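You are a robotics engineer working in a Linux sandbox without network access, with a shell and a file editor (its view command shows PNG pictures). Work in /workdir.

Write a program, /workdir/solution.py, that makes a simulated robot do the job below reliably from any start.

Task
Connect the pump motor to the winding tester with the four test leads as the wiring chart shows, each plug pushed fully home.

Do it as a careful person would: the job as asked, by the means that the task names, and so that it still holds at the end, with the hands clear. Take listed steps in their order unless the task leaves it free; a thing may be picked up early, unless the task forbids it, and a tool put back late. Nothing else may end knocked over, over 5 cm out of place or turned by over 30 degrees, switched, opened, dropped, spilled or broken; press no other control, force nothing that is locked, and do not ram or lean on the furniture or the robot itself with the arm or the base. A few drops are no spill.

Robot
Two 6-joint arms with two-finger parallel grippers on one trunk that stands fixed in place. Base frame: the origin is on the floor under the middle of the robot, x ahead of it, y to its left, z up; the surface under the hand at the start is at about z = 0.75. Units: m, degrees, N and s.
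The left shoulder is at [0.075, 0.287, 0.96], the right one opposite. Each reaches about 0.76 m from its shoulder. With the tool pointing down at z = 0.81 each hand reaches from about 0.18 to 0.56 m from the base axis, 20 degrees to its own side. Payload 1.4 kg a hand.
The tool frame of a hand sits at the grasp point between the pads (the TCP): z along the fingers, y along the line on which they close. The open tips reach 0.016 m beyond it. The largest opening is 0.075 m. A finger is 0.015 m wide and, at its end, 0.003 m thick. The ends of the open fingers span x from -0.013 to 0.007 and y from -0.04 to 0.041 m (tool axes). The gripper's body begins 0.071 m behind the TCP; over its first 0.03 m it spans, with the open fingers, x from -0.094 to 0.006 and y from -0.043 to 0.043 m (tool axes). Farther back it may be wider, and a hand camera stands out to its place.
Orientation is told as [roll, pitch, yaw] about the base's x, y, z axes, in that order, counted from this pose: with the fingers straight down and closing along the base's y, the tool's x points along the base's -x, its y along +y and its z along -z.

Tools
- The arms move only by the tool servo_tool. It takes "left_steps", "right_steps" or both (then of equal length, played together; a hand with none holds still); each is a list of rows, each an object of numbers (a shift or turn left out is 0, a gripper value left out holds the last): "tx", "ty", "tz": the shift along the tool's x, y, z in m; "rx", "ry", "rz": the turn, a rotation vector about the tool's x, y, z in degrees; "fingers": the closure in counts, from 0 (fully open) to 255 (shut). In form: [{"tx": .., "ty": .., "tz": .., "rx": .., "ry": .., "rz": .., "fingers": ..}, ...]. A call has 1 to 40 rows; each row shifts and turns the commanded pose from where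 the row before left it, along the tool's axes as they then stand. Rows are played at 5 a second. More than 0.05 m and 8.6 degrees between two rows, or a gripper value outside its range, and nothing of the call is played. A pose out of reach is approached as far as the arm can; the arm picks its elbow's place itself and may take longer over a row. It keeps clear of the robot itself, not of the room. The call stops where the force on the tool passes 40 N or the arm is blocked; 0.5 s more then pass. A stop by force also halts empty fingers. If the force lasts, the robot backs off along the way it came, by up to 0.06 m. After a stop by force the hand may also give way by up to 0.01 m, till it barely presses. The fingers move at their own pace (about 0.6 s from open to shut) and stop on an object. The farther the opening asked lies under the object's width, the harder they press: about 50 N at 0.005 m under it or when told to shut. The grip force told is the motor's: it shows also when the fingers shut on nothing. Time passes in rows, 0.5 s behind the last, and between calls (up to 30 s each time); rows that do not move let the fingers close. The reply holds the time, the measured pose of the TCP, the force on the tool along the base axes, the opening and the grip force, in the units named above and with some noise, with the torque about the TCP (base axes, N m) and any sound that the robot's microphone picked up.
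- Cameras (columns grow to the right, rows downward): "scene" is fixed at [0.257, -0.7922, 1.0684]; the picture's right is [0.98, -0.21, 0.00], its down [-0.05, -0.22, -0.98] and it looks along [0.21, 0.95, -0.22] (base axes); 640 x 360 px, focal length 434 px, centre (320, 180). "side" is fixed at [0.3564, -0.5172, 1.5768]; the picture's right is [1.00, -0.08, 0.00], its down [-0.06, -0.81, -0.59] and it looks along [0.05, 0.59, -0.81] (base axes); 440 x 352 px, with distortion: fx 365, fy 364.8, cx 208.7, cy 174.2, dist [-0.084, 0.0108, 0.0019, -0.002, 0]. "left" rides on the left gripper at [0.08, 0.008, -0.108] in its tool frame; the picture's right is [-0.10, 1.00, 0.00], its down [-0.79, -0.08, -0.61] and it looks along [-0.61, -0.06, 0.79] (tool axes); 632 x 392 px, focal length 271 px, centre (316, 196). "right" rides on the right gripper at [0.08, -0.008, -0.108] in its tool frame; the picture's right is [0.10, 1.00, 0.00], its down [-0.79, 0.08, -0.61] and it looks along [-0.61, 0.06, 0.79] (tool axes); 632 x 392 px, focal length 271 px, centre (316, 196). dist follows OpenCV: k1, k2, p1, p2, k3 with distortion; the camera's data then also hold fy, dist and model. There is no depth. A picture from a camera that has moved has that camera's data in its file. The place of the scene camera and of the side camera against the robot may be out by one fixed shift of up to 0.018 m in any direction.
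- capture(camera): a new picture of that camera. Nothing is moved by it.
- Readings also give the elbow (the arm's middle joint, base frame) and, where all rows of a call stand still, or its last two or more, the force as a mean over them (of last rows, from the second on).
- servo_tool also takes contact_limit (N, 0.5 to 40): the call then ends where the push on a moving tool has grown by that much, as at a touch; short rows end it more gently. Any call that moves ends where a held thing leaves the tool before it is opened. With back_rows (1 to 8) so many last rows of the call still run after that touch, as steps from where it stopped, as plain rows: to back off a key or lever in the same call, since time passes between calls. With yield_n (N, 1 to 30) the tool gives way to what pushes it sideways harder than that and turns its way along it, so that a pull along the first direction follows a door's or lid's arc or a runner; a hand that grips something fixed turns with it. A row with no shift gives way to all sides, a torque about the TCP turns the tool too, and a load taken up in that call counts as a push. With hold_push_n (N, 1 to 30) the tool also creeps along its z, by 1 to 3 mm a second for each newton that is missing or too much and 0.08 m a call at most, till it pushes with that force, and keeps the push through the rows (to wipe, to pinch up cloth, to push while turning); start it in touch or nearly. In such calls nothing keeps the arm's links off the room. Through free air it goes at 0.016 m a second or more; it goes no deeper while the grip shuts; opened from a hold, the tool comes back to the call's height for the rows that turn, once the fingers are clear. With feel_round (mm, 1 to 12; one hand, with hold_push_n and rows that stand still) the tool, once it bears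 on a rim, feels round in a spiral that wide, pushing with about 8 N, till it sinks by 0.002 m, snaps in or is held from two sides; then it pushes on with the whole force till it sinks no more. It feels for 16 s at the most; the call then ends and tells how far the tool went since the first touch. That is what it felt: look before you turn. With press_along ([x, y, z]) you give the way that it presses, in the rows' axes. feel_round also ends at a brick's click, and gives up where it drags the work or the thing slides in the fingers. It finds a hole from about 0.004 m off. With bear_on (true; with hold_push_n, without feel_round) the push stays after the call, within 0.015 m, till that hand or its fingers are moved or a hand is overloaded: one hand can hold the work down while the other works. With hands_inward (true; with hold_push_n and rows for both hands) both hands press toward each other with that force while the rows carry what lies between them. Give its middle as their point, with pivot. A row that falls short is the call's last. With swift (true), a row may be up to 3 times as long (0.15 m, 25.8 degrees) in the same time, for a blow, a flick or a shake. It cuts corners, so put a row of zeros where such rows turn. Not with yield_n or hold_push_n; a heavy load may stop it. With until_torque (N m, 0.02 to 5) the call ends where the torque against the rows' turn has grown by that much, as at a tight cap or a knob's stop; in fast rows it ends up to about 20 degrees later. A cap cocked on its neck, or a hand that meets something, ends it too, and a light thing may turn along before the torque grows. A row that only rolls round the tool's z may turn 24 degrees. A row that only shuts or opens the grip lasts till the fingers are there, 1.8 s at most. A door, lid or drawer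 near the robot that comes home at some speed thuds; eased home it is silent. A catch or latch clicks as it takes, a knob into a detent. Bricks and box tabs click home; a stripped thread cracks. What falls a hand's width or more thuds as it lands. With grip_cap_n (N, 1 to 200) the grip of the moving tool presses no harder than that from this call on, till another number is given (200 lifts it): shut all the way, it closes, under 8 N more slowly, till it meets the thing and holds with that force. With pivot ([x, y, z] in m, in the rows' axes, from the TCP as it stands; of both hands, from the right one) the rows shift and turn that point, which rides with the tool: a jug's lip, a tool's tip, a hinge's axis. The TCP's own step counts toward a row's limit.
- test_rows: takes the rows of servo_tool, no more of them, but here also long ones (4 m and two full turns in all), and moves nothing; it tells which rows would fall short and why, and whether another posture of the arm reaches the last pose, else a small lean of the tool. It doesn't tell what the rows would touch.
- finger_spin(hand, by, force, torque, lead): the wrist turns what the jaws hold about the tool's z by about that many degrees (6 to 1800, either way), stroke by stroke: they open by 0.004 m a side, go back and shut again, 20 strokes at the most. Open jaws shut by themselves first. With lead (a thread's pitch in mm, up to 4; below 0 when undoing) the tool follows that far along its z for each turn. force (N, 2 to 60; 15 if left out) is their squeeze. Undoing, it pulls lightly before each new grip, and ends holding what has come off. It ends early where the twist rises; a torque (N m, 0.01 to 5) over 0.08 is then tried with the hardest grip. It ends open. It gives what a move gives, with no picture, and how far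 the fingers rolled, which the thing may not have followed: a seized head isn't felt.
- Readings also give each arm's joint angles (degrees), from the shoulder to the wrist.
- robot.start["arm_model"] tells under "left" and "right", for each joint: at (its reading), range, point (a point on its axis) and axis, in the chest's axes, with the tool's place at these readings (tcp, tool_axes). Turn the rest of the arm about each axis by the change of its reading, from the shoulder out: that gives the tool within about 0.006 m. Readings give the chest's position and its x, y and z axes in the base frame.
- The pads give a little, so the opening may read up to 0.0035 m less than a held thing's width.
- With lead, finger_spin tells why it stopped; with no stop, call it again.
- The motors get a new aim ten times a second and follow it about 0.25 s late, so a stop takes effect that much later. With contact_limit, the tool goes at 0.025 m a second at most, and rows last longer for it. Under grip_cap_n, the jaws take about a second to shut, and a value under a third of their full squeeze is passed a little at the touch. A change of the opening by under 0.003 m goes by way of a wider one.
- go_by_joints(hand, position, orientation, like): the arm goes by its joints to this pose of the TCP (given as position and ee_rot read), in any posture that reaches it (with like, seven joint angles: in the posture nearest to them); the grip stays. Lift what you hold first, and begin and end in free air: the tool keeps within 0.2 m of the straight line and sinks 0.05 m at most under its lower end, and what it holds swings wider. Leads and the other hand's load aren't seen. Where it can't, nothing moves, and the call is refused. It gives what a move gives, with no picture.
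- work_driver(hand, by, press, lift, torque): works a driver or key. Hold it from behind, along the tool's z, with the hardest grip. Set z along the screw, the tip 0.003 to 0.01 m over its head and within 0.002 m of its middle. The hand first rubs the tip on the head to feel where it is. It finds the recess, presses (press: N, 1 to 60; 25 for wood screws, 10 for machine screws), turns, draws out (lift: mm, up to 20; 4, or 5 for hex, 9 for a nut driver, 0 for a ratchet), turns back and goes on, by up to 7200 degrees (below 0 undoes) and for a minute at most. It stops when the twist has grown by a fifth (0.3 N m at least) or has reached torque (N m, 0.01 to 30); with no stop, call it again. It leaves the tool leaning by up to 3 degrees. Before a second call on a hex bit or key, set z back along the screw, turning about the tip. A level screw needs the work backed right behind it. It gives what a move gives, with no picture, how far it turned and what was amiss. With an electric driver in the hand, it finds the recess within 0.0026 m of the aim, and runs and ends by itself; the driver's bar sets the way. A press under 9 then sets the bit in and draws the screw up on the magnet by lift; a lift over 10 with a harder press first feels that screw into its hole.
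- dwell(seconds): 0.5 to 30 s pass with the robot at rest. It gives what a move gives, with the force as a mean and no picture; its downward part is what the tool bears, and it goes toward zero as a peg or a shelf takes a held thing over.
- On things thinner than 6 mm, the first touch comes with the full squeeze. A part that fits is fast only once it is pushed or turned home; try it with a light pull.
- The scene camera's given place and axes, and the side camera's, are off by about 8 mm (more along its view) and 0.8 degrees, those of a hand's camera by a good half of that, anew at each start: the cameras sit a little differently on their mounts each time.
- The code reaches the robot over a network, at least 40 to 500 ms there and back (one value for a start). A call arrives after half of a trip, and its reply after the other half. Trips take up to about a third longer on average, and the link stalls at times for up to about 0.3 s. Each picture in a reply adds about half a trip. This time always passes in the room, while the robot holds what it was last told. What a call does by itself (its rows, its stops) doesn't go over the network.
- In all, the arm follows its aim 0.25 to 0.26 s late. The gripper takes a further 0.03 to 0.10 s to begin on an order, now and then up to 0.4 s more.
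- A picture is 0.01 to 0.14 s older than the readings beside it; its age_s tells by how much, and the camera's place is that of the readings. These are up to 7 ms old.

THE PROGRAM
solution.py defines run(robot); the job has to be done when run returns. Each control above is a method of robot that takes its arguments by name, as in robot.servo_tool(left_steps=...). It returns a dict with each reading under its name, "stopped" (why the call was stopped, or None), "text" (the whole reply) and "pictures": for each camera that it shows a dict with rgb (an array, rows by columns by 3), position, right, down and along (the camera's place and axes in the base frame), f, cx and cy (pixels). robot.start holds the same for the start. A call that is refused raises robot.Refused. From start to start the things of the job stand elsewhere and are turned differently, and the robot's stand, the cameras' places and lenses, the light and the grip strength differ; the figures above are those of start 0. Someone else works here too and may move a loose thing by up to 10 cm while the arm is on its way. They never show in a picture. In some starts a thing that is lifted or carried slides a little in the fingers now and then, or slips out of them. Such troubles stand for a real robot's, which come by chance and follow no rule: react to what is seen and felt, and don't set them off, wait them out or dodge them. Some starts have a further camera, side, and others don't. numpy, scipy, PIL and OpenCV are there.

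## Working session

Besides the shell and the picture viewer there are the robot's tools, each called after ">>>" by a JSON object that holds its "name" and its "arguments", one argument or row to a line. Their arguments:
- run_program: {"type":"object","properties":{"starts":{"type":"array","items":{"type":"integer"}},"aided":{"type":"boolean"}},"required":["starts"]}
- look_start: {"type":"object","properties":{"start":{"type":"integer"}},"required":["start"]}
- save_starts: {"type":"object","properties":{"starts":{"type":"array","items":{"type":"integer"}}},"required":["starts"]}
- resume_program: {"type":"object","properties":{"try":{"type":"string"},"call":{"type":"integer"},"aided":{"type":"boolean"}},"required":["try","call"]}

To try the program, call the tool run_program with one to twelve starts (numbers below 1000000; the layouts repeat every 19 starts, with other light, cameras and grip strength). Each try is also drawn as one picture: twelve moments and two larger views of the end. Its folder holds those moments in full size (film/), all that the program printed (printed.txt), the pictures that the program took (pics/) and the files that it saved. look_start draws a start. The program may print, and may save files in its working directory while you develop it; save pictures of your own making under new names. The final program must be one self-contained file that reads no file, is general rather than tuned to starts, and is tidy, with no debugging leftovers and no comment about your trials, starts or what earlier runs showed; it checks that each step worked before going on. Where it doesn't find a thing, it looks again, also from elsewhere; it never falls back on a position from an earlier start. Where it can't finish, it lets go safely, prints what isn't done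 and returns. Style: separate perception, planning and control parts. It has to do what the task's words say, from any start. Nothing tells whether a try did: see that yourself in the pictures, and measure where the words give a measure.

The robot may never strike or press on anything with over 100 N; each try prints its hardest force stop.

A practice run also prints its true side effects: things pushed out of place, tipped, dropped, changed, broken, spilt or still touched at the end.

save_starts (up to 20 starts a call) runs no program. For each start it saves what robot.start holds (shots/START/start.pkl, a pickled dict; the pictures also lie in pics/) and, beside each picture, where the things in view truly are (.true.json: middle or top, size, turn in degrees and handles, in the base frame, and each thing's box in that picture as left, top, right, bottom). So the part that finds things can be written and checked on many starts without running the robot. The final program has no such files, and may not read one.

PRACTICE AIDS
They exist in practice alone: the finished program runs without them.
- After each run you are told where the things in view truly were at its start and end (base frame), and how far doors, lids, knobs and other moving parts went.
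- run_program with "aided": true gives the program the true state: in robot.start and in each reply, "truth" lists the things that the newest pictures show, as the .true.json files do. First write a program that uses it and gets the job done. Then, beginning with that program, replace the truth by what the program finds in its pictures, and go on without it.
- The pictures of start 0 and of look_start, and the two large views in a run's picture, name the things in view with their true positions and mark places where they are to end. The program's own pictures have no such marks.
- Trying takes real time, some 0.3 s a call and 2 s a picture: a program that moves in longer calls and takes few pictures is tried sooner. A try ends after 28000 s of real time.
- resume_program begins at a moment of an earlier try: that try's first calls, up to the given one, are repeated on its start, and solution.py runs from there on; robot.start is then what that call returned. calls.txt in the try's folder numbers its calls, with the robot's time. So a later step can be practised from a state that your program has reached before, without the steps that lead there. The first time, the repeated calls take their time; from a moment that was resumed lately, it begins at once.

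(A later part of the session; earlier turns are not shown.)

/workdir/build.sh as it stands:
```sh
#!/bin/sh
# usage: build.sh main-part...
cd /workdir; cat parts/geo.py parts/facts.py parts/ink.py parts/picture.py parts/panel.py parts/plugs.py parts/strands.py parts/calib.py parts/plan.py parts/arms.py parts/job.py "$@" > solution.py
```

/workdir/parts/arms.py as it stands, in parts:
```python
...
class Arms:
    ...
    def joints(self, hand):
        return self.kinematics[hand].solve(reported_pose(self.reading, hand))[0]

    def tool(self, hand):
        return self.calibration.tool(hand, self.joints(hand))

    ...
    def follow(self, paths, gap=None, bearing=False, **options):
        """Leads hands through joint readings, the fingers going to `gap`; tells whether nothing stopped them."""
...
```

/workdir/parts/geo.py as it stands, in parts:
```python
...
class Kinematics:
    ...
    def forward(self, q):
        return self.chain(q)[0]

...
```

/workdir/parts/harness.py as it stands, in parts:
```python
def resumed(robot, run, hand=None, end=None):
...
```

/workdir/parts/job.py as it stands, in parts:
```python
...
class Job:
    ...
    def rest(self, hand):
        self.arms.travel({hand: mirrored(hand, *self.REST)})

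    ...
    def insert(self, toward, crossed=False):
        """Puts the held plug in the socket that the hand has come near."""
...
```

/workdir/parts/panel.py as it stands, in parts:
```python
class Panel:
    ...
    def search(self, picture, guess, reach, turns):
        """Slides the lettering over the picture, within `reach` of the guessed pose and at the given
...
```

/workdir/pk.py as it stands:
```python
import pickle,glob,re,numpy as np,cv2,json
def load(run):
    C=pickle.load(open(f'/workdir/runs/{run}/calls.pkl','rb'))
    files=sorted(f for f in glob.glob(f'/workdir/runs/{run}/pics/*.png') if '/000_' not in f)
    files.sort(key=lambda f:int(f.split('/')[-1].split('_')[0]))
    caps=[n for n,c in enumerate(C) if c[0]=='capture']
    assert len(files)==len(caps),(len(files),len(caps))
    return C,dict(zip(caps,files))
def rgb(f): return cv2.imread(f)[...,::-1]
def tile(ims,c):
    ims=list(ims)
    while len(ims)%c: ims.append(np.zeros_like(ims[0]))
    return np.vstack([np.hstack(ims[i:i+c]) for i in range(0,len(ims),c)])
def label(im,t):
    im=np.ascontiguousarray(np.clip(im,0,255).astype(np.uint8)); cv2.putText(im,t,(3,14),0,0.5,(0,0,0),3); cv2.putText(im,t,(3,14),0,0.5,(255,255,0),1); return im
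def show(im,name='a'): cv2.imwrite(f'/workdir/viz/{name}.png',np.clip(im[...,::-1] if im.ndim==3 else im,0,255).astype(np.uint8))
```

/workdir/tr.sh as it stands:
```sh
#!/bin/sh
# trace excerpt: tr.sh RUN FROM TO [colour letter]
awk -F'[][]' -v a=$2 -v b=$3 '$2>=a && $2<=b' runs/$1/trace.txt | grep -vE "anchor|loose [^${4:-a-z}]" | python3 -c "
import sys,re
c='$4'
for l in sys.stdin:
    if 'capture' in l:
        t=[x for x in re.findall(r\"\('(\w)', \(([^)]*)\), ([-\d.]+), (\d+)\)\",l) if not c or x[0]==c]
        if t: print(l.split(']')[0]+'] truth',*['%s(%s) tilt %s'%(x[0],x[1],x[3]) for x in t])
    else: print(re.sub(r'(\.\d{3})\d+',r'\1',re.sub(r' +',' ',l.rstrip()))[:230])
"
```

```bash
cd /workdir && cat parts/geo.py parts/calib.py
```

```text
import base64
import itertools
import zlib
from collections import Counter, namedtuple

import cv2
import numpy as np
from scipy import ndimage
from scipy.optimize import least_squares
from scipy.spatial import cKDTree
from scipy.spatial.transform import Rotation

# ======================================================================================
# Geometry
# ======================================================================================

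X, Y, Z = np.eye(3)
HANDS = ("left", "right")
SIDE = {"left": 1, "right": -1}
OTHER = {"left": "right", "right": "left"}


def unit(v):
    v = np.asarray(v, float)
    return v / (np.linalg.norm(v, axis=-1, keepdims=True) + 1e-15)


def turn(axis, degrees):
    """Rotation matrices about an axis; both arguments broadcast."""
    vec = np.asarray(axis, float) * np.radians(np.asarray(degrees, float))[..., None]
    return Rotation.from_rotvec(vec.reshape(-1, 3)).as_matrix().reshape(vec.shape + (3,))


def frame(rot, pos):
    """Homogeneous transforms from rotations and positions; both broadcast."""
    rot, pos = np.asarray(rot, float), np.asarray(pos, float)
    out = np.zeros(np.broadcast_shapes(rot.shape[:-2], pos.shape[:-1]) + (4, 4))
    out[..., :3, :3], out[..., :3, 3], out[..., 3, 3] = rot, pos, 1.0
    return out


def twist(v):
    """The transform of a shift (m) and a rotation vector (rad), six numbers in all."""
    v = np.asarray(v, float)
    return frame(Rotation.from_rotvec(v[..., 3:]).as_matrix(), v[..., :3])


def untwist(pose):
    return np.concatenate([pose[..., :3, 3], Rotation.from_matrix(pose[..., :3, :3]).as_rotvec()], -1)


def inverse(pose):
    rot = np.swapaxes(pose[..., :3, :3], -1, -2)
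    return frame(rot, -np.einsum("...ij,...j->...i", rot, pose[..., :3, 3]))


def apply(pose, points):
    return np.asarray(points, float) @ np.swapaxes(pose[..., :3, :3], -1, -2) + (
        pose[:3, 3] if pose.ndim == 2 else pose[..., None, :3, 3])


def shifted(pose, shift):
    return frame(pose[..., :3, :3], pose[..., :3, 3] + shift)


def heading(degrees):
    a = np.radians(degrees)
    return np.stack([np.cos(a), np.sin(a), np.zeros_like(a)], -1)


def azimuth(v):
    return np.degrees(np.arctan2(v[..., 1], v[..., 0]))


def wrap(degrees):
    return (degrees + 180.0) % 360.0 - 180.0


def angle_between(a, b):
    return np.degrees(np.arccos(np.clip(np.sum(unit(a) * unit(b), -1), -1, 1)))


def hand_rotation(toward, tilt, lean=0.0):
    """Fingers down with the camera on the side `toward` (an azimuth), then the fingers
    tilted that way by `tilt` and leant sideways about that direction by `lean`."""
    return turn(Z, toward) @ turn(X, lean) @ turn(Y, -np.asarray(tilt, float)) @ np.diag([1.0, -1, -1])


def box_corners(low, high):
    return np.array(list(itertools.product(*zip(low, high))))


def robust_fit(misses, start, steps, rounds=6):
    """Gauss-Newton on `misses(x)`, which gives the misses and a weight for each."""
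    x = np.array(start, float)
    for _ in range(rounds):
        miss, weight = misses(x)
        slopes = np.array([misses(x + steps * e)[0] - miss for e in np.eye(len(x))])
        x -= steps * np.linalg.solve(slopes * weight @ slopes.T + 1e-12 * np.eye(len(x)), slopes @ (weight * miss))
    return x


def straight_line(start, goal, step, max_turn=8.0):
    """Evenly spaced poses after `start` up to `goal`."""
    spin = Rotation.from_matrix(start[:3, :3].T @ goal[:3, :3]).as_rotvec()
    shift = goal[:3, 3] - start[:3, 3]
    count = int(np.ceil(max(np.linalg.norm(shift) / step, np.degrees(np.linalg.norm(spin)) / max_turn, 1)))
    share = np.arange(1, count + 1)[:, None] / count
    return frame(start[:3, :3] @ Rotation.from_rotvec(share * spin).as_matrix(), start[:3, 3] + share * shift)


class Kinematics:
    """Forward and closed-form inverse kinematics of one arm; joint angles in degrees."""

    JOINTS = [0, 1, 3, 4, 5, 6]
    STRAIGHT_UP = np.array([0.0, 0, 0, 0, 90, 0])

    def __init__(self, model, chest, side):
        self.side = side
        self.at = np.array(model["at"])[self.JOINTS]
        self.low, self.high = np.array(model["range"])[self.JOINTS].T
        self.points = np.array(model["point"])[self.JOINTS] + chest
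        self.axes = unit(np.array(model["axis"])[self.JOINTS])
        self.tool = frame(Rotation.from_matrix(np.array(model["tool_axes"]).T).as_matrix(),
                          np.array(model["tcp"]) + chest)
        tool, p, _ = self.chain(self.STRAIGHT_UP)
        self.shoulder = np.array([p[0, 0], p[0, 1], p[1, 2]])
        self.shoulder_offset = p[1, 0] - p[0, 0]
        self.upper = p[2, 2] - p[1, 2]
        self.fore = np.linalg.norm(p[3] - p[2])
        self.fore_angle = np.arctan2(p[2, 0] - p[3, 0], p[3, 2] - p[2, 2])
        self.wrist = p[4, 2] - p[3, 2]
        self.wrist_in_tool = np.array([p[5, 0] - tool[0, 3], 0.0, p[4, 2] - tool[2, 3]])

    def chain(self, q):
        """The tool's pose, a point on each joint's axis and these axes."""
        q = np.asarray(q, float)
        pose, points, axes = np.eye(4), [], []
        for i, (point, axis) in enumerate(zip(self.points, self.axes)):
            rot = turn(axis, q[..., i] - self.at[i])
            pose = pose @ frame(rot, point - rot @ point)
            points.append(pose[..., :3, :3] @ point + pose[..., :3, 3])
            axes.append(pose[..., :3, :3] @ axis)
        return pose @ self.tool, np.stack(points, -2), np.stack(axes, -2)

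    def forward(self, q):
        return self.chain(q)[0]

    def levers(self, q):
        """The lever of the hand's weight about each joint."""
        tool, points, axes = self.chain(q)
        return np.sum(axes * np.cross(apply(tool, [[-0.04, 0.0, -0.10]]) - points, -Z), -1)

    def solve(self, pose):
        """Joint angles for tool poses and their least distance from a limit (negative: out of reach)."""
        d = pose[..., :3, :3] @ self.wrist_in_tool + pose[..., :3, 3] - self.shoulder
        yaw = azimuth(d)
        rot = turn(Z, -yaw) @ pose[..., :3, :3]
        sideways = np.degrees(np.arcsin(np.clip(rot[..., 1, 2], -1, 1)))
        pitch = np.arctan2(rot[..., 0, 2], rot[..., 2, 2])
        rest = turn(X, sideways) @ turn(Y, -np.degrees(pitch)) @ rot
        roll = np.degrees(np.arctan2(rest[..., 1, 0], rest[..., 0, 0]))
        out = np.hypot(d[..., 0], d[..., 1]) - self.shoulder_offset - self.wrist * np.sin(pitch)
        up = d[..., 2] - self.wrist * np.cos(pitch)
        cosine = (out ** 2 + up ** 2 - self.upper ** 2 - self.fore ** 2) / (2 * self.upper * self.fore)
        bend = np.arccos(np.clip(cosine, -1, 1))
        lift = np.arctan2(out, up) - np.arctan2(self.fore * np.sin(bend), self.upper + self.fore * np.cos(bend))
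        elbow = bend + self.fore_angle
        q = np.stack([-self.side * yaw, np.degrees(lift), np.degrees(elbow), wrap(np.degrees(pitch - lift - elbow)),
                      90.0 + self.side * sideways, -self.side * roll], -1)
        margin = np.minimum(self.margin(q), np.degrees(bend) - 15.0)
        return q, np.where(np.abs(cosine) <= 1, margin, -90.0)

    def margin(self, q):
        return np.minimum(q - self.low, self.high - q).min(-1)


class Calibration:
    """Where the hands, their cameras and the two devices really are.

    Each arm has unknown joint offsets, a sag under the hand's weight, a shift of its readings and
    a seat of its camera. These and the devices' places are fitted to all that was seen."""

    ARM_SPREAD = np.r_[[1.6] * 6, [2.0] * 6, [0.003] * 3, [0.0045] * 3, [0.008] * 3]
    ARM_MEAN = np.r_[[0.0] * 6, 0.0, 1.5, 2.8, 6.0, 11.5, 5.0, 0.0, 0.0, 0.006, [0.0] * 6]
    PLATE_NOISE = np.diag(np.array([0.0007, 0.001, 0.0007, 0.006, 0.01, 0.004]) ** 2)

    def __init__(self, kinematics, mounts):
        self.kinematics, self.mounts = kinematics, mounts
        self.arms = {hand: self.ARM_MEAN.copy() for hand in HANDS}
        self.places = {}
        self.plates = {hand: [] for hand in HANDS}
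        self.tips = {}

    def true_joints(self, hand, q):
        return q + self.arms[hand][:6] + self.arms[hand][6:12] * self.kinematics[hand].levers(q)

    def tool(self, hand, q):
        """The tool's pose at these joint readings."""
        return shifted(self.kinematics[hand].forward(self.true_joints(hand, q)), self.arms[hand][12:15])

    def joints(self, hand, tool):
        """The joint readings at which the tool has this pose, and their distance from the limits."""
        q, margin = self.kinematics[hand].solve(shifted(tool, -self.arms[hand][12:15]))
        first = 2 * q - self.true_joints(hand, q)
        read = first + q - self.true_joints(hand, first)
        return read, np.minimum(margin + 2.0, self.kinematics[hand].margin(read))

    def mount(self, hand):
        """The camera's pose in the tool's frame."""
        return self.mounts[hand] @ twist(self.arms[hand][15:])

    def device(self, name):
        return frame(turn(Z, np.degrees(self.places[name][3])), self.places[name][:3])

    def add_plate(self, hand, q, name, in_camera, information):
        if name not in self.places:
            pose = self.tool(hand, q) @ self.mount(hand) @ in_camera
            self.places[name] = np.r_[pose[:3, 3], np.radians(azimuth(pose[:3, 0]))]
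        spread = np.linalg.inv(information + 100 * np.eye(6)) + self.PLATE_NOISE
        self.plates[hand].append((q, name, in_camera, np.linalg.inv(np.linalg.cholesky(spread))))

    def add_tips(self, hand, points, rays):
        """Points of the fingers were seen along these rays of the hand's camera."""
        self.tips[hand] = (points, rays)

    def fit(self):
        names, size = list(self.places), len(self.ARM_MEAN)

        def misses(x):
            self.arms = dict(zip(HANDS, x[:2 * size].reshape(2, -1)))
            self.places = dict(zip(names, x[2 * size:].reshape(-1, 4)))
            sure = [(self.arms[hand] - self.ARM_MEAN) / self.ARM_SPREAD for hand in HANDS]
            sure.append([(self.places[name][2] - TABLE - PLATE_HEIGHT[name]) / 0.001 for name in names])
            sure = np.concatenate(sure)
            found = np.concatenate([part for hand in HANDS for part in self.misses(hand)] + [[]])
            return np.r_[sure, found], np.r_[np.ones(len(sure)), 1 / np.sqrt(1 + (found / 2) ** 2)]

        start = np.concatenate([self.arms[hand] for hand in HANDS] + [self.places[name] for name in names])
        steps = np.r_[self.ARM_SPREAD, self.ARM_SPREAD, [0.01] * 4 * len(names)] * 0.01
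        misses(robust_fit(misses, start, steps, rounds=2))

    def misses(self, hand):
        if self.plates[hand]:
            q, names, in_camera, whiten = zip(*self.plates[hand])
            devices = {name: inverse(self.device(name)) for name in self.places}
            seen = self.tool(hand, np.array(q)) @ self.mount(hand) @ np.array(in_camera)
            yield np.einsum("nij,nj->ni", whiten, untwist(np.array([devices[n] for n in names]) @ seen)).ravel()
        if hand in self.tips:
            points, rays = self.tips[hand]
            seen = apply(inverse(self.mount(hand)), points)
            yield (seen[:, :2] / seen[:, 2:] - rays[:, :2]).ravel() / 0.002
```

```bash
cd /workdir && cat t51.py; python3 - <<'E'
import pickle
c=pickle.load(open('runs/020_start218/calls.pkl','rb'))
print(c[0][2]['arm_model']['right']['range'])
E
./tr.sh 020_start138 120 226 y | grep -vE "locate|hold|ready|dipped|eased|pushed" | cut -c1-215
```

```text
import pk,glob,sys,cv2,numpy as np
ims=[]
for a in sys.argv[2:]:
    r,n=a.split(':'); run=glob.glob(f'runs/{sys.argv[1]}_start{r}')[0].split('/')[1]; C,F=pk.load(run)
    n=min(k for k in F if k>=int(n)); ims.append(pk.label(pk.rgb(F[n]),f'{r}:{n} {C[n][1]["camera"]}'))
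pk.show(pk.tile(ims,3))
[[-148.0, 173.0], [-88.0, 118.0], [0.0, 0.0], [2.0, 175.0], [-88.0, 88.0], [2.0, 178.0], [-118.0, 118.0]]
[120] servo ['right'] 10 t 185.7 [([0.296, -0.333, 0.997], [1.4, 0.1, -0.3], 0.001)]
[121] servo ['left'] 14 t 189.8 [([0.278, 0.340, 0.994], [-1.0, -0.3, -1.2], 0.023)]
[122] servo ['left', 'right'] 7 t 191.9 [([0.313, 0.138, 0.971], [-0.9, 1.6, -0.9], 0.074), ([0.313, -0.120, 0.965], [-2.4, -0.9, -2.1], 0.075)]
[124] loose yellow [0.412 0.319 0.756] -63.319 1.154
[124] STEP 4.039 ('yellow', 'motor') left [0.412 0.319 0.756] -63.319 [33. 0. 0.] False
[125] servo ['right'] 7 t 195.7 [([0.294, -0.332, 0.997], [1.3, 0.3, 1.0], 0.075)]
[126] servo ['left'] 16 t 199.6 [([0.394, 0.346, 0.808], [-1.5, 0.1, 0.6], 0.030)]
[127] hover [ 1.539 -0.538 -0.520] 0.0 4.061
[128] servo ['left'] 1 t 201.0 [([0.396, 0.346, 0.789], [-1.0, -1.3, 0.9], 0.030)]
[129] servo ['left'] 5 {'contact_limit': 14} t 202.7 [([0.402, 0.340, 0.779], [0.2, -0.3, 8.1], 0.030)]
[129] touch [ 5.960 -6.217 7.739]
[130] servo ['left'] 1 t 203.8 [([0.404, 0.34, 0.781], [0.2, -0.2, 9.2], 0.0)]
[131] servo ['left'] 1 t 204.9 [([0.397, 0.341, 0.774], [-1.6, -0.8, 4.5], 0.029)]
[131] SETBACK the grip is not on the plug
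[132] servo ['left'] 5 t 206.6 [([0.395, 0.341, 0.823], [-0.8, -0.1, -1.4], 0.03)]
[133] servo ['left'] 16 t 210.5 [([0.281, 0.339, 0.995], [0.2, -0.6, -0.9], 0.03)]
[134] servo ['left', 'right'] 7 t 212.6 [([0.312, 0.140, 0.966], [-1.0, 0.4, -0.5], 0.074), ([0.316, -0.119, 0.972], [-1.1, -0.5, -0.8], 0.075)]
[135] truth y(0.403, 0.344, 0.757) tilt 89 y(0.421, 0.359, 0.756) tilt 90
[136] loose yellow [0.417 0.328 0.757] -62.129 1.297
[136] STEP 6.039 ('yellow', 'motor') left [0.417 0.328 0.757] -62.129 [33. 0. 0.] False
[137] servo ['right'] 7 t 216.5 [([0.294, -0.333, 0.999], [2.4, -0.4, 1.5], 0.075)]
[138] servo ['left'] 16 t 220.4 [([0.397, 0.355, 0.809], [0.1, 1.1, 0.2], 0.030)]
[139] hover [ 1.781 -0.640 -0.144 ] 0.0 3.087
[140] servo ['left'] 1 t 221.7 [([0.398, 0.352, 0.790], [0.6, 1.1, 1.3], 0.030)]
[141] servo ['left'] 1 t 222.6 [([0.399, 0.352, 0.790], [-1.3, -1.1, 0.2], 0.030)]
[142] servo ['left'] 6 {'contact_limit': 14} t 224.8 [([0.400, 0.349, 0.773], [-1.5, 1.5, 3.5], 0.030)] stopped in row 6 (left hand): the force on the tool changed by as much as was asked; the commanded p
[143] servo ['left'] 2 {'contact_limit': 14} t 226.0 [([0.399, 0.349, 0.770], [-1.9, 1.9, 9.1], 0.030)]
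[143] touch [ 0.442 -3.566 -0.875]
[144] servo ['left'] 1 t 227.1 [([0.402, 0.351, 0.770], [-0.6, 0.5, 5.4], 0.013)]
[145] servo ['left'] 4 t 228.6 [([0.403, 0.351, 0.813], [0.4, 0.5, -1.5], 0.013)]
[146] servo ['left'] 25 t 235.1 [([0.492, 0.192, 0.859], [0.2, 0.0, -0.1], 0.013)]
[147] servo ['right'] 25 t 241.6 [([0.473, 0.073, 0.844], [-1.2, -2.0, 1.9], 0.002)]
[148] servo ['left'] 3 t 242.9 [([0.543, 0.193, 0.851], [-1.9, 0.1, 0.3], 0.013)]
[149] truth y(0.432, 0.34, 0.757) tilt 90 y(0.549, 0.188, 0.848) tilt 3
[151] servo ['left'] 1 t 245.3 [([0.546, 0.195, 0.830], [-1.0, 0.3, 0.7], 0.013)]
[152] truth y(0.552, 0.19, 0.827) tilt 3
[154] servo ['left'] 1 t 247.5 [([0.545, 0.196, 0.829], [0.1, -0.4, -1.4], 0.013)]
[155] servo ['left'] 1 t 248.4 [([0.544, 0.195, 0.828], [1.9, 0.1, 0.2], 0.013)]
[156] servo ['left'] 1 t 249.3 [([0.544, 0.195, 0.828], [0.4, -0.6, -0.6], 0.013)]
[157] servo ['left'] 3 t 250.7 [([0.544, 0.195, 0.823], [-0.8, -0.5, 2.0], 0.013)]
[158] servo ['left'] 5 t 252.3 [([0.541, 0.196, 0.814], [6.3, -0.7, 4.0], 0.013)]
[159] truth y(0.432, 0.34, 0.757) tilt 90 y(0.551, 0.191, 0.814) tilt 3
[160] truth y(0.432, 0.339, 0.757) tilt 90
[160] CAUGHT [-1.067 0.396 -7.386]
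[161] servo ['left'] 3 t 255.1 [([0.537, 0.197, 0.806], [6.7, -1.6, 8.3], 0.013)]
[162] servo ['left'] 3 t 256.4 [([0.534, 0.197, 0.797], [-1.9, -0.5, 23.1], 0.013)] ['heard: snap']
[163] servo ['left'] 7 t 258.5 [([0.544, 0.195, 0.812], [5.4, -0.5, -4.4], 0.013)]
[164] servo ['left'] 1 {'grip_cap_n': 200} t 259.5 [([0.544, 0.195, 0.811], [0.8, -0.5, -1.1], 0.023)]
[165] servo ['left'] 4 t 261.0 [([0.509, 0.195, 0.815], [3.4, -0.3, -2.2], 0.023)]
[166] servo ['left'] 4 t 262.6 [([0.467, 0.193, 0.857], [0.3, -0.3, -1.3], 0.023)]
[167] truth y(0.552, 0.19, 0.808) tilt 1
[167] seat ('yellow', 'motor') [ 0.114 0.240 -0.217 ] [ 0.025 0.005 -0.999] 0.998 0.992
[167] HOME ('yellow', 'motor')
[168] servo ['left'] 11 t 266.8 [([0.277, 0.340, 0.995], [-2.0, -1.2, -1.3], 0.023)]
[169] servo ['right'] 23 t 272.8 [([0.293, -0.334, 0.996], [-0.1, -0.4, 0.2], 0.002)]
[170] servo ['left', 'right'] 7 t 275.0 [([0.314, 0.138, 0.965], [-0.5, 0.5, 0.0], 0.074), ([0.318, -0.119, 0.969], [-1.6, -1.1, 0.4], 0.075)]
[172] loose yellow [0.433 0.327 0.756] -157.623 1.496
[173] servo ['left', 'right'] 6 t 278.6 [([0.320, 0.323, 0.969], [0.1, -0.6, -1.8], 0.074), ([0.334, -0.310, 0.966], [2.7, 0.0, 0.9], 0.075)]
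[175] loose yellow [0.433 0.327 0.756] -157.623 1.496
[176] servo ['left', 'right'] 7 t 283.3 [([0.416, 0.172, 0.959], [-3.3, 1.4, -0.3], 0.074), ([0.417, -0.151, 0.957], [-2.5, -1.4, -1.2], 0.075)]
[178] loose yellow [0.433 0.327 0.756] -157.623 1.496
[179] servo ['left', 'right'] 16 t 290.7 [([0.413, 0.205, 0.979], [1.4, 0.7, 0.3], 0.074), ([0.421, -0.189, 0.983], [-1.6, 0.0, -1.6], 0.075)]
[181] loose yellow [0.433 0.327 0.756] -157.623 1.496
[182] servo ['left', 'right'] 10 t 297.4 [([0.405, 0.152, 0.997], [2.5, -1.7, 0.8], 0.074), ([0.407, -0.131, 0.998], [1.6, 0.6, 0.4], 0.075)]
[184] loose yellow [0.433 0.327 0.756] -157.335 1.559
[185] servo ['left', 'right'] 11 t 305.4 [([0.316, 0.518, 0.968], [2.3, 0.7, 0.1], 0.074), ([0.338, -0.512, 0.971], [0.8, -0.3, 0.3], 0.075)]
[187] loose yellow [0.433 0.327 0.756] -157.335 1.559
[187] loose yellow [0.599 0.135 0.756] 131.489 1.209
[187] FETCH 15.367 ('yellow', 'tester') left [0.455 0.337 0.756 ] [-0.920 -0.350 -0.174] [ 0. 0. -1.] 0.027
[188] servo ['right'] 6 t 316.7 [([0.293, -0.335, 0.997], [2.3, -0.1, 1.0], 0.075)]
[189] servo ['left'] 8 t 319.0 [([0.447, 0.342, 0.815], [-0.7, -0.3, 0.9], 0.027)]
[190] servo ['left'] 2 t 320.1 [([0.447, 0.343, 0.785], [0.0, -0.1, 1.8], 0.027)]
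[192] servo ['left'] 5 {'contact_limit': 14} t 322.3 [([0.445, 0.346, 0.765], [-1.5, -0.7, 12.8], 0.027)]
[193] servo ['left'] 1 {'grip_cap_n': 9} t 324.6 [([0.445, 0.346, 0.765], [1.6, 0.6, 12.5], 0.014)]
[193] fetching [-1.748 2.076 1.391] 0.014
[194] servo ['left'] 5 t 326.3 [([0.445, 0.349, 0.813], [-0.5, -0.5, 0.2], 0.014)]
[195] truth y(0.431, 0.343, 0.803) tilt 90
[196] servo ['left'] 9 t 331.1 [([0.367, 0.211, 0.790], [4.9, 2.2, 0.0], 0.014)]
[197] servo ['left'] 7 {'contact_limit': 14} t 333.6 [([0.360, 0.209, 0.769], [0.5, 0.5, 1.6], 0.012)] stopped in row 7 (left hand): the force on the tool changed by as much as was asked; the commanded p
[198] servo ['left'] 2 {'contact_limit': 14} t 334.9 [([0.361, 0.209, 0.769], [-0.6, 1.8, 0.8], 0.012)] stopped in row 2 (left hand): the force on the tool changed by as much as was asked; the commanded p
[198] laid 0.004
[199] servo ['left'] 1 {'grip_cap_n': 200} t 336.0 [([0.364, 0.208, 0.770], [0.2, 0.6, 1.8], 0.029)]
[200] servo ['left'] 4 t 337.5 [([0.360, 0.208, 0.819], [0.5, 0.5, -0.5], 0.029)]
[201] servo ['left'] 7 t 339.6 [([0.278, 0.337, 0.999], [-0.1, -0.5, -0.7], 0.029)]
[202] servo ['left', 'right'] 7 t 341.7 [([0.313, 0.142, 0.965], [-1.1, 1.1, -1.1], 0.074), ([0.317, -0.120, 0.969], [-0.7, -1.2, -0.1], 0.075)]
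[203] truth y(0.374, 0.212, 0.757) tilt 84 y(0.552, 0.19, 0.808) tilt 2
[204] loose yellow [0.373 0.200 0.756] -142.794 1.518
[204] STEP 0.594 ('yellow', 'tester') left [0.373 0.200 0.756] -142.794 [33. 0. 8.] False
[205] servo ['right'] 7 t 345.9 [([0.292, -0.333, 0.997], [1.6, 0.1, 1.0], 0.075)]
[206] servo ['left'] 8 t 348.3 [([0.392, 0.223, 0.812], [-3.1, -0.7, 1.0], 0.030)]
[207] hover [-3.753 -1.885 0.304] 0.0 0.758
[208] servo ['left'] 1 t 349.7 [([0.388, 0.221, 0.792], [0.2, -0.6, 1.2], 0.030)]
[209] servo ['left'] 5 {'contact_limit': 14} t 351.4 [([0.386, 0.221, 0.774], [0.4, 1.4, 5.7], 0.030)]
[209] touch [-0.882 -0.238 -0.796]
[210] servo ['left'] 1 t 352.5 [([0.386, 0.220, 0.775], [-0.3, 1.5, 4.9], 0.013)]
[211] servo ['left'] 4 t 354.0 [([0.384, 0.220, 0.819], [2.2, 0.2, -1.0], 0.013)]
[212] servo ['left'] 25 t 359.4 [([0.410, 0.142, 0.891], [5.8, 7.7, -4.2], 0.013)] stopped in row 15 (left hand): the force on the tool passed its limit at 49 N (the readings are from ['stops so far: 1, the hardest 
[212] SETBACK the hand was stopped on its way
[213] servo ['left'] 18 t 365.0 [([0.376, 0.121, 0.793], [4.1, 4.7, 2.4], 0.013)] ['stops so far: 1, the hardest at 49 N']
[213] SETBACK the hand fell short
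[214] servo ['left'] 2 t 366.6 [([0.379, 0.105, 0.794], [9.2, 11.2, 1.0], 0.013)] ['stops so far: 1, the hardest at 49 N']
[214] SETBACK the hand fell short
[215] servo ['left'] 1 t 368.0 [([0.372, 0.104, 0.794], [15.6, 16.4, 1.2], 0.013)] ['stops so far: 1, the hardest at 49 N']
[216] servo ['left'] 7 {'contact_limit': 14} t 370.4 [([0.395, 0.103, 0.768], [3.5, 6.2, 5.7], 0.013)] stopped in row 7 (left hand): the force on the tool changed by as much as was asked; the commanded p ['stops so 
[217] servo ['left'] 8 {'contact_limit': 14} t 372.8 [([0.402, 0.101, 0.769], [4.5, 3.4, 3.0], 0.013)] stopped in row 8 (left hand): the force on the tool changed by as much as was asked; the commanded p ['stops so 
[217] laid 0.001
[218] servo ['left'] 1 {'grip_cap_n': 200} t 373.9 [([0.401, 0.100, 0.770], [3.8, 2.3, 4.0], 0.029)] ['stops so far: 1, the hardest at 49 N']
[219] servo ['left'] 4 t 375.4 [([0.390, 0.099, 0.817], [-0.1, -0.3, -1.2], 0.03)] ['stops so far: 1, the hardest at 49 N']
[220] servo ['left'] 11 t 378.3 [([0.281, 0.344, 0.994], [-0.8, 0.3, -1.7], 0.03)] ['stops so far: 1, the hardest at 49 N']
[221] servo ['left', 'right'] 7 t 380.4 [([0.313, 0.138, 0.967], [-1.0, 0.8, -0.1], 0.074), ([0.319, -0.118, 0.97], [-2.8, -1.6, -2.2], 0.075)] ['stops so far: 1, the hardest at 49 N']
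[222] truth y(0.405, 0.103, 0.757) tilt 90 y(0.553, 0.191, 0.809) tilt 5
[223] loose yellow [0.405 0.087 0.756] -109.422 1.513
[223] STEP 1.130 ('yellow', 'tester') left [0.405 0.087 0.756] -109.422 [33. 0. 0.] False
[224] servo ['right'] 7 t 384.5 [([0.292, -0.336, 0.995], [0.3, -0.4, 0.6], 0.075)] ['stops so far: 1, the hardest at 49 N']
[225] servo ['left'] 11 t 387.4 [([0.412, 0.122, 0.809], [0.5, 0.1, -0.2], 0.029)] ['stops so far: 1, the hardest at 49 N']
[226] hover [-1.178 -2.170 -0.017 ] 0.0 0.628
```

```bash
cd /workdir && python3 t51.py 020 138:123 138:135 138:171 138:180 138:203 138:222
```

```text
(no output)
```

View /workdir/viz/a.png

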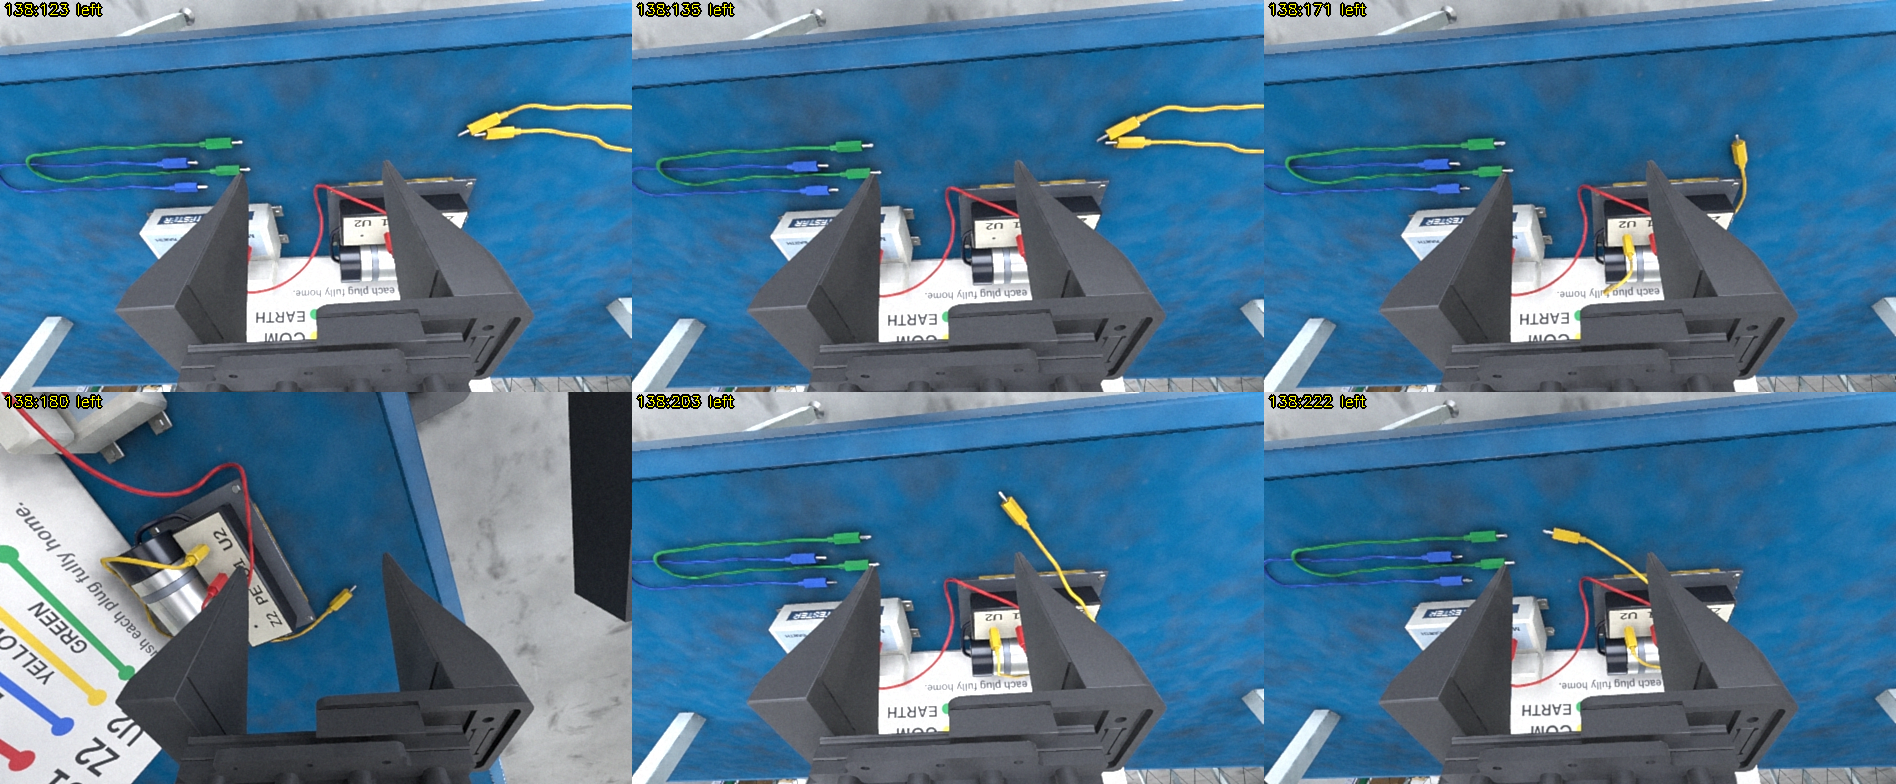

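```bash
cd /workdir && cat parts/harness.py; python3 - <<'E'
import glob,pickle,numpy as np,itertools
best=[]
for d in sorted(glob.glob('runs/01[5-9]_*')+glob.glob('runs/020_*')):
    try: calls=pickle.load(open(d+'/calls.pkl','rb'))
    except Exception: continue
    m=(0,)
    for i,(n,k,r) in enumerate(calls):
        T=r.get('truth') or []
        for c in ('red','blue','yellow','green'):
            P=[np.array(t['centre']) for t in T if t['name']==c+' test plug']
            if len(P)==2: m=max(m,(round(np.linalg.norm(P[0]-P[1]),3),d,i,c))
    best.append(m)
print(sorted(best)[-6:])
c=pickle.load(open('runs/020_start218/calls.pkl','rb'))
print([ (k,v) for k,v in c[215][2].items() if k not in('text','truth') and not k.startswith(('left_','right_','chest'))])
print([t for t in c[0][2]['truth'] if 'lead' in t['name'] or 'motor' in t['name']][:3])
import re
from collections import Counter
cnt=Counter()
for d in sorted(glob.glob('runs/01[6-9]_*')+glob.glob('runs/020_*')):
    calls=pickle.load(open(d+'/calls.pkl','rb'))
    L=[(i,re.search(r'out of reach[^\n]*',r['text'])[0][45:130]) for i,(n,k,r) in enumerate(calls) if 'out of reach' in r.get('text','')]
    if L: print(d,len(L),L[:2])
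E
grep -c "stopped on its way\|fell short" runs/01[6-9]_*/trace.txt runs/020_*/trace.txt | grep -v ":0"
```

```text
def resumed(robot, run, hand=None, end=None):
    C = pickle.load(open(f'/workdir/runs/{run}/calls.pkl', 'rb'))
    class R: start = C[0][2]
    J = Job(R)
    J.arms.robot = Spy(robot); J.arms.reading = robot.start
    line = [l for l in open(f'/workdir/runs/{run}/trace.txt') if 'survey' in l][0]
    d = eval('[' + line.split('survey ')[1].split("} [")[0].rstrip().rstrip('}').replace('} {', '},{').replace('array', 'np.array') + '}]')
    J.calibration.places, J.calibration.arms = d
    if hand:
        J.hold = Hold(hand, end, USUAL_HOLD)
    return J


def base_rows(arms, hand, shifts):
    rot = reported_pose(arms.reading, hand)[:3, :3]
    return [dict(zip(("tx", "ty", "tz"), map(float, rot.T @ np.array(s, float) / 1000))) for s in shifts]


def run(robot):
    try:
        experiment(robot)
    except Exception:
        trace("CRASH", traceback.format_exc()); print("CRASH", traceback.format_exc())
    finally:
        pickle.dump(DBG["calls"], open("calls.pkl", "wb"))
[(np.float64(0.558), 'runs/020_start225', 48, 'red'), (np.float64(0.566), 'runs/020_start219', 180, 'blue'), (np.float64(0.567), 'runs/016_start124', 151, 'blue'), (np.float64(0.568), 'runs/017_start124', 313, 'blue'), (np.float64(0.57), 'runs/019_start181', 180, 'blue'), (np.float64(0.571), 'runs/015_start16', 54, 'red')]
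[('stopped', None), ('clock', 331.6), ('right hand out of reach, approached as far as the arm can', 'row 1 (row 1: joint 4 at its end (1 is at the shoulder); short by 0.024 m and 1.0 degrees)'), ("right joints allow a turn about the tool's z of", [0.0, 0.0]), ('stops so far', '1, the hardest at 42 N'), ('pictures', {})]
[{'name': 'red test lead', 'centre': [0.37, 0.274, 0.753], 'corners': [[0.33, 0.146, 0.756], [0.374, 0.14, 0.756], [0.401, 0.385, 0.752], [0.369, 0.39, 0.752]], 'top_z': 0.756}, {'name': 'blue test lead', 'centre': [0.437, -0.113, 0.753], 'corners': [[0.417, 0.018, 0.757], [0.415, -0.224, 0.752], [0.452, -0.229, 0.755], [0.46, 0.02, 0.756]], 'top_z': 0.757}, {'name': 'yellow test lead', 'centre': [0.446, 0.301, 0.753], 'corners': [[0.414, 0.171, 0.756], [0.458, 0.168, 0.756], [0.47, 0.419, 0.752], [0.442, 0.421, 0.752]], 'top_z': 0.756}]
runs/016_start138 3 [(68, 'n: row 10 (row 10: the arm would meet the other arm; short by 0.024 m and 7.0 degrees'), (89, 'n: row 10 (row 10: the arm would meet the other arm; short by 0.019 m and 5.0 degrees')]
runs/016_start141 1 [(635, "n: row 1 (row 1: the arm can't take that pose from this posture; short by 0.0 m and 3")]
runs/019_start180 1 [(276, "n: row 1 (row 1: the arm can't take that pose from this posture; short by 0.0 m and 5")]
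runs/019_start187 1 [(51, "n: row 1 (row 1: the arm can't take that pose from this posture; short by 0.0 m and 3")]
runs/019_start195 1 [(37, "n: row 1 (row 1: the arm can't take that pose from this posture; short by 0.0 m and 4")]
runs/020_start138 1 [(39, "n: row 1 (row 1: the arm can't take that pose from this posture; short by 0.0 m and 4")]
runs/020_start218 62 [(215, 'n: row 1 (row 1: joint 4 at its end (1 is at the shoulder); short by 0.024 m and 1.0 '), (216, 'n: row 1 (row 1: joint 4 at its end (1 is at the shoulder); short by 0.023 m and 1.0 ')]
runs/016_start138/trace.txt:3
runs/017_start124/trace.txt:1
runs/017_start131/trace.txt:2
runs/017_start160/trace.txt:1
runs/020_start138/trace.txt:47
runs/020_start218/trace.txt:63
```

```bash
cd /workdir && for a in "019_start187 49 53" "019_start195 35 39" "020_start138 37 41"; do echo "== $a"; ./tr.sh $a | grep -E "servo|SETB|laid" | cut -c1-200; done; python3 - <<'E'
import pickle
for d,n in (('019_start187',51),('019_start195',37),('020_start138',39)):
    c=pickle.load(open(f'runs/{d}/calls.pkl','rb'))
    k,r=c[n][1:]; print(d,k, [v for a,v in r.items() if 'reach' in a], r['left_joint angles'], r['right_joint angles'])
E
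cat > exp_a.py <<'E'

def experiment(robot):
    J = resumed(robot, '020_start218'); arms = J.arms; hand = 'right'
    kin = arms.kinematics[hand]
    q = arms.joints(hand); print(q)
    inside = np.clip(np.clip(q, kin.low + 7, kin.high - 7), q - 7.5, q + 7.5)
    arms.follow({hand: [inside]})
    print(arms.joints(hand), [l for l in arms.reading['text'].split('\n') if 'reach' in l])
    J.rest(hand)
    print(arms.joints(hand), arms.tool(hand)[:3, 3])
E
./build.sh parts/debug.py parts/harness.py exp_a.py
```

```text
== 019_start187 49 53
[49] servo ['right'] 7 {'contact_limit': 14} t 79.2 [([0.352, -0.061, 0.772], [-1.1, 1.3, 4.1], 0.013)] stopped in row 7 (right hand): the force on the tool changed by as much as was asked; the comman
[50] servo ['right'] 3 {'contact_limit': 14} t 80.5 [([0.352, -0.053, 0.772], [0.6, 2.4, 3.8], 0.013)] stopped in row 3 (right hand): the force on the tool changed by as much as was asked; the command
[50] laid 0.008
[51] servo ['right'] 1 {'grip_cap_n': 200} t 82.5 [([0.351, -0.049, 0.773], [0.7, 0.1, 0.2], 0.030)]
[52] servo ['right'] 4 t 83.9 [([0.352, -0.061, 0.818], [0.4, 0.7, 0.0], 0.030)]
[53] servo ['right'] 13 t 87.2 [([0.295, -0.334, 0.996], [0.0, -0.7, -0.7], 0.030)]
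== 019_start195 35 39
[35] servo ['left'] 6 {'contact_limit': 14} t 60.4 [([0.409, 0.349, 0.788], [0.6, -0.2, 2.1], 0.013)] stopped in row 6 (left hand): the force on the tool changed by as much as was asked; the commanded
[36] servo ['left'] 4 {'contact_limit': 14} t 61.9 [([0.409, 0.348, 0.786], [-0.9, 3.6, 11.4], 0.013)]
[36] laid 0.010
[37] servo ['left'] 1 {'grip_cap_n': 200} t 63.6 [([0.409, 0.346, 0.788], [-0.7, 0.5, 1.1], 0.029)]
[38] servo ['left'] 5 t 65.2 [([0.412, 0.352, 0.833], [2.8, 2.4, -0.9], 0.029)]
[39] servo ['left'] 11 t 68.1 [([0.283, 0.340, 1.000], [1.8, 0.4, 1.0], 0.029)]
== 020_start138 37 41
[37] servo ['left'] 6 {'contact_limit': 14} t 59.7 [([0.409, 0.347, 0.789], [1.3, 1.2, -0.4], 0.013)] stopped in row 6 (left hand): the force on the tool changed by as much as was asked; the commanded
[38] servo ['left'] 4 {'contact_limit': 14} t 61.2 [([0.409, 0.347, 0.786], [0.1, 2.4, 9.7], 0.013)]
[38] laid 0.011
[39] servo ['left'] 1 {'grip_cap_n': 200} t 63.0 [([0.409, 0.346, 0.788], [-0.7, -0.6, 0.7], 0.029)]
[40] servo ['left'] 5 t 64.7 [([0.413, 0.351, 0.835], [-1.3, -1.2, 0.1], 0.029)]
[41] servo ['left'] 11 t 67.7 [([0.281, 0.341, 0.996], [1.3, 0.4, 0.1], 0.029)]
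019_start187 {'right_steps': [{'fingers': 153.0}], 'grip_cap_n': 200} ["row 1 (row 1: the arm can't take that pose from this posture; short by 0.0 m and 3.0 degrees)"] [-10.1, 1.2, 0.0, 100.4, 80.8, 88.2, -9.4] [37.5, 34.0, 0.0, 109.6, 26.3, 69.7, -61.7]
019_start195 {'left_steps': [{'fingers': 153.0}], 'grip_cap_n': 200} ["row 1 (row 1: the arm can't take that pose from this posture; short by 0.0 m and 4.0 degrees)"] [-25.5, 58.8, 0.0, 78.6, 69.2, 60.7, 44.4] [-7.3, 1.4, 0.0, 99.0, 78.2, 89.3, -8.0]
020_start138 {'left_steps': [{'fingers': 153.0}], 'grip_cap_n': 200} ["row 1 (row 1: the arm can't take that pose from this posture; short by 0.0 m and 4.0 degrees)"] [-25.3, 58.7, 0.0, 78.8, 69.1, 60.8, 44.6] [-6.9, 1.5, 0.0, 99.2, 78.2, 89.4, -7.4]
```

>>> {"name": "resume_program", "arguments": {
  "try": "020_start218",
  "call": 215,
  "aided": true
}}

```text
start 218: the program ran to its end; ended at 333 s after 2 calls; force stops 1, the hardest at 42 N; side effects: wt green lead a is still touched; picture: runs/021_start218/film.png
truly, at the start (base frame, m): red test lead middle [0.37, 0.274, 0.753]; red test plug middle [0.326, 0.114, 0.756], turned 172.0 degrees; red test plug middle [0.369, 0.108, 0.756], turned 172.0 degrees; blue test lead middle [0.437, -0.113, 0.753]; blue test plug middle [0.416, 0.05, 0.756], turned 2.0 degrees; blue test plug middle [0.459, 0.052, 0.756], turned 2.0 degrees; yellow test lead middle [0.446, 0.301, 0.753]; yellow test plug middle [0.411, 0.139, 0.756], turned 175.0 degrees; yellow test plug middle [0.455, 0.136, 0.756], turned 175.0 degrees; green test lead middle [0.491, -0.221, 0.753]; green test plug middle [0.429, -0.067, 0.756], turned 12.0 degrees; green test plug middle [0.472, -0.057, 0.756], turned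 14.0 degrees
truly, at the end (base frame, m): red test lead middle [0.517, 0.1, 0.828]; red test plug middle [0.559, -0.04, 0.816], turned 31.0 degrees; red test plug middle [0.552, 0.18, 0.808], turned 90.0 degrees; blue test lead middle [0.374, -0.223, 0.759]; blue test plug middle [0.406, 0.066, 0.756], turned -9.0 degrees; blue test plug middle [0.31, -0.472, 0.758], turned -34.0 degrees; yellow test lead middle [0.524, 0.068, 0.86]; yellow test plug middle [0.552, 0.14, 0.808], turned 90.0 degrees; yellow test plug middle [0.559, -0.12, 0.816], turned 180.0 degrees; green test lead middle [0.397, -0.331, 0.786]; green test plug middle [0.319, -0.494, 0.879], turned -6.0 degrees; green test plug middle [0.473, -0.064, 0.756], turned -17.0 degrees
[-52.6795  45.3268  71.4304  89.2104  69.2448  41.8025]
[-52.6795  45.3268  71.4304  89.2104  69.2448  41.8025] ['right hand out of reach, approached as far as the arm can: row 1 (row 1: joint 4 at its end (1 is at the shoulder); short by 0.029 m and 8.0 degrees)']
CRASH Traceback (most recent call last):
  File "solution.py", line 2058, in run
    experiment(robot)
    ~~~~~~~~~~^^^^^^^
  File "solution.py", line 2071, in experiment
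    J.rest(hand)
    ~~~~~~^^^^^^
  File "solution.py", line 1611, in rest
    self.arms.travel({hand: mirrored(hand, *self.REST)})
    ~~~~~~~~~~~~~~~~^^^^^^^^^^^^^^^^^^^^^^^^^^^^^^^^^^^^
  File "solution.py", line 1396, in travel
    raise Setback("the hand fell short")
<run_path>.Setback: the hand fell short
```

```bash
cd /workdir && cat > exp_a.py <<'E'

def experiment(robot):
    J = resumed(robot, '020_start218'); arms = J.arms; hand = 'right'
    kin = arms.kinematics[hand]
    q = arms.joints(hand); print(q)
    inside = np.clip(q, kin.low + 7, kin.high - 7)
    pose = kin.forward(inside)
    rpy = Rotation.from_matrix(pose[:3, :3] @ np.diag([-1.0, 1.0, -1.0])).as_euler("xyz", degrees=True)
    try:
        arms.reading = arms.robot.go_by_joints(hand=hand, position=pose[:3, 3].tolist(), orientation=rpy.tolist(), like=np.insert(inside, 2, 0.0).tolist())
        print(arms.reading['text'])
    except robot.Refused as e:
        print('refused', e)
    print(arms.joints(hand))
    J.rest(hand)
    print(arms.joints(hand), arms.tool(hand)[:3, 3])
E
./build.sh parts/debug.py parts/harness.py exp_a.py
```

```text
(no output)
```

>>> {"name": "resume_program", "arguments": {
  "try": "020_start218",
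  "call": 215,
  "aided": true
}}

```text
start 218: the program ran to its end; ended at 332 s after 1 calls; force stops 0; side effects: wt green lead a is still touched; picture: runs/022_start218/film.png
truly, at the start (base frame, m): red test lead middle [0.37, 0.274, 0.753]; red test plug middle [0.326, 0.114, 0.756], turned 172.0 degrees; red test plug middle [0.369, 0.108, 0.756], turned 172.0 degrees; blue test lead middle [0.437, -0.113, 0.753]; blue test plug middle [0.416, 0.05, 0.756], turned 2.0 degrees; blue test plug middle [0.459, 0.052, 0.756], turned 2.0 degrees; yellow test lead middle [0.446, 0.301, 0.753]; yellow test plug middle [0.411, 0.139, 0.756], turned 175.0 degrees; yellow test plug middle [0.455, 0.136, 0.756], turned 175.0 degrees; green test lead middle [0.491, -0.221, 0.753]; green test plug middle [0.429, -0.067, 0.756], turned 12.0 degrees; green test plug middle [0.472, -0.057, 0.756], turned 14.0 degrees
truly, at the end (base frame, m): red test lead middle [0.517, 0.1, 0.828]; red test plug middle [0.559, -0.04, 0.816], turned 31.0 degrees; red test plug middle [0.552, 0.18, 0.808], turned 90.0 degrees; blue test lead middle [0.377, -0.224, 0.757]; blue test plug middle [0.406, 0.066, 0.756], turned -8.0 degrees; blue test plug middle [0.313, -0.473, 0.757], turned -38.0 degrees; yellow test lead middle [0.524, 0.068, 0.86]; yellow test plug middle [0.552, 0.14, 0.808], turned 90.0 degrees; yellow test plug middle [0.559, -0.12, 0.816], turned 180.0 degrees; green test lead middle [0.403, -0.339, 0.782]; green test plug middle [0.337, -0.519, 0.861], turned -9.0 degrees; green test plug middle [0.473, -0.064, 0.756], turned -17.0 degrees
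[-52.6795  45.3268  71.4304  89.2104  69.2448  41.8025]
CRASH Traceback (most recent call last):
  File "solution.py", line 2058, in run
    experiment(robot)
    ~~~~~~~~~~^^^^^^^
  File "solution.py", line 2072, in experiment
    arms.reading = arms.robot.go_by_joints(hand=hand, position=pose[:3, 3].tolist(), orientation=rpy.tolist(), like=np.insert(inside, 2, 0.0).tolist())
                   ~~~~~~~~~~~~~~~~~~~~~~~^^^^^^^^^^^^^^^^^^^^^^^^^^^^^^^^^^^^^^^^^^^^^^^^^^^^^^^^^^^^^^^^^^^^^^^^^^^^^^^^^^^^^^^^^^^^^^^^^^^^^^^^^^^^^
  File "solution.py", line 2017, in call
    trace("  capture", k["camera"], sorted(now - DBG.setdefault("seen", set()))); DBG["seen"] |= now
                       ~^^^^^^^^^^
KeyError: 'camera'
```

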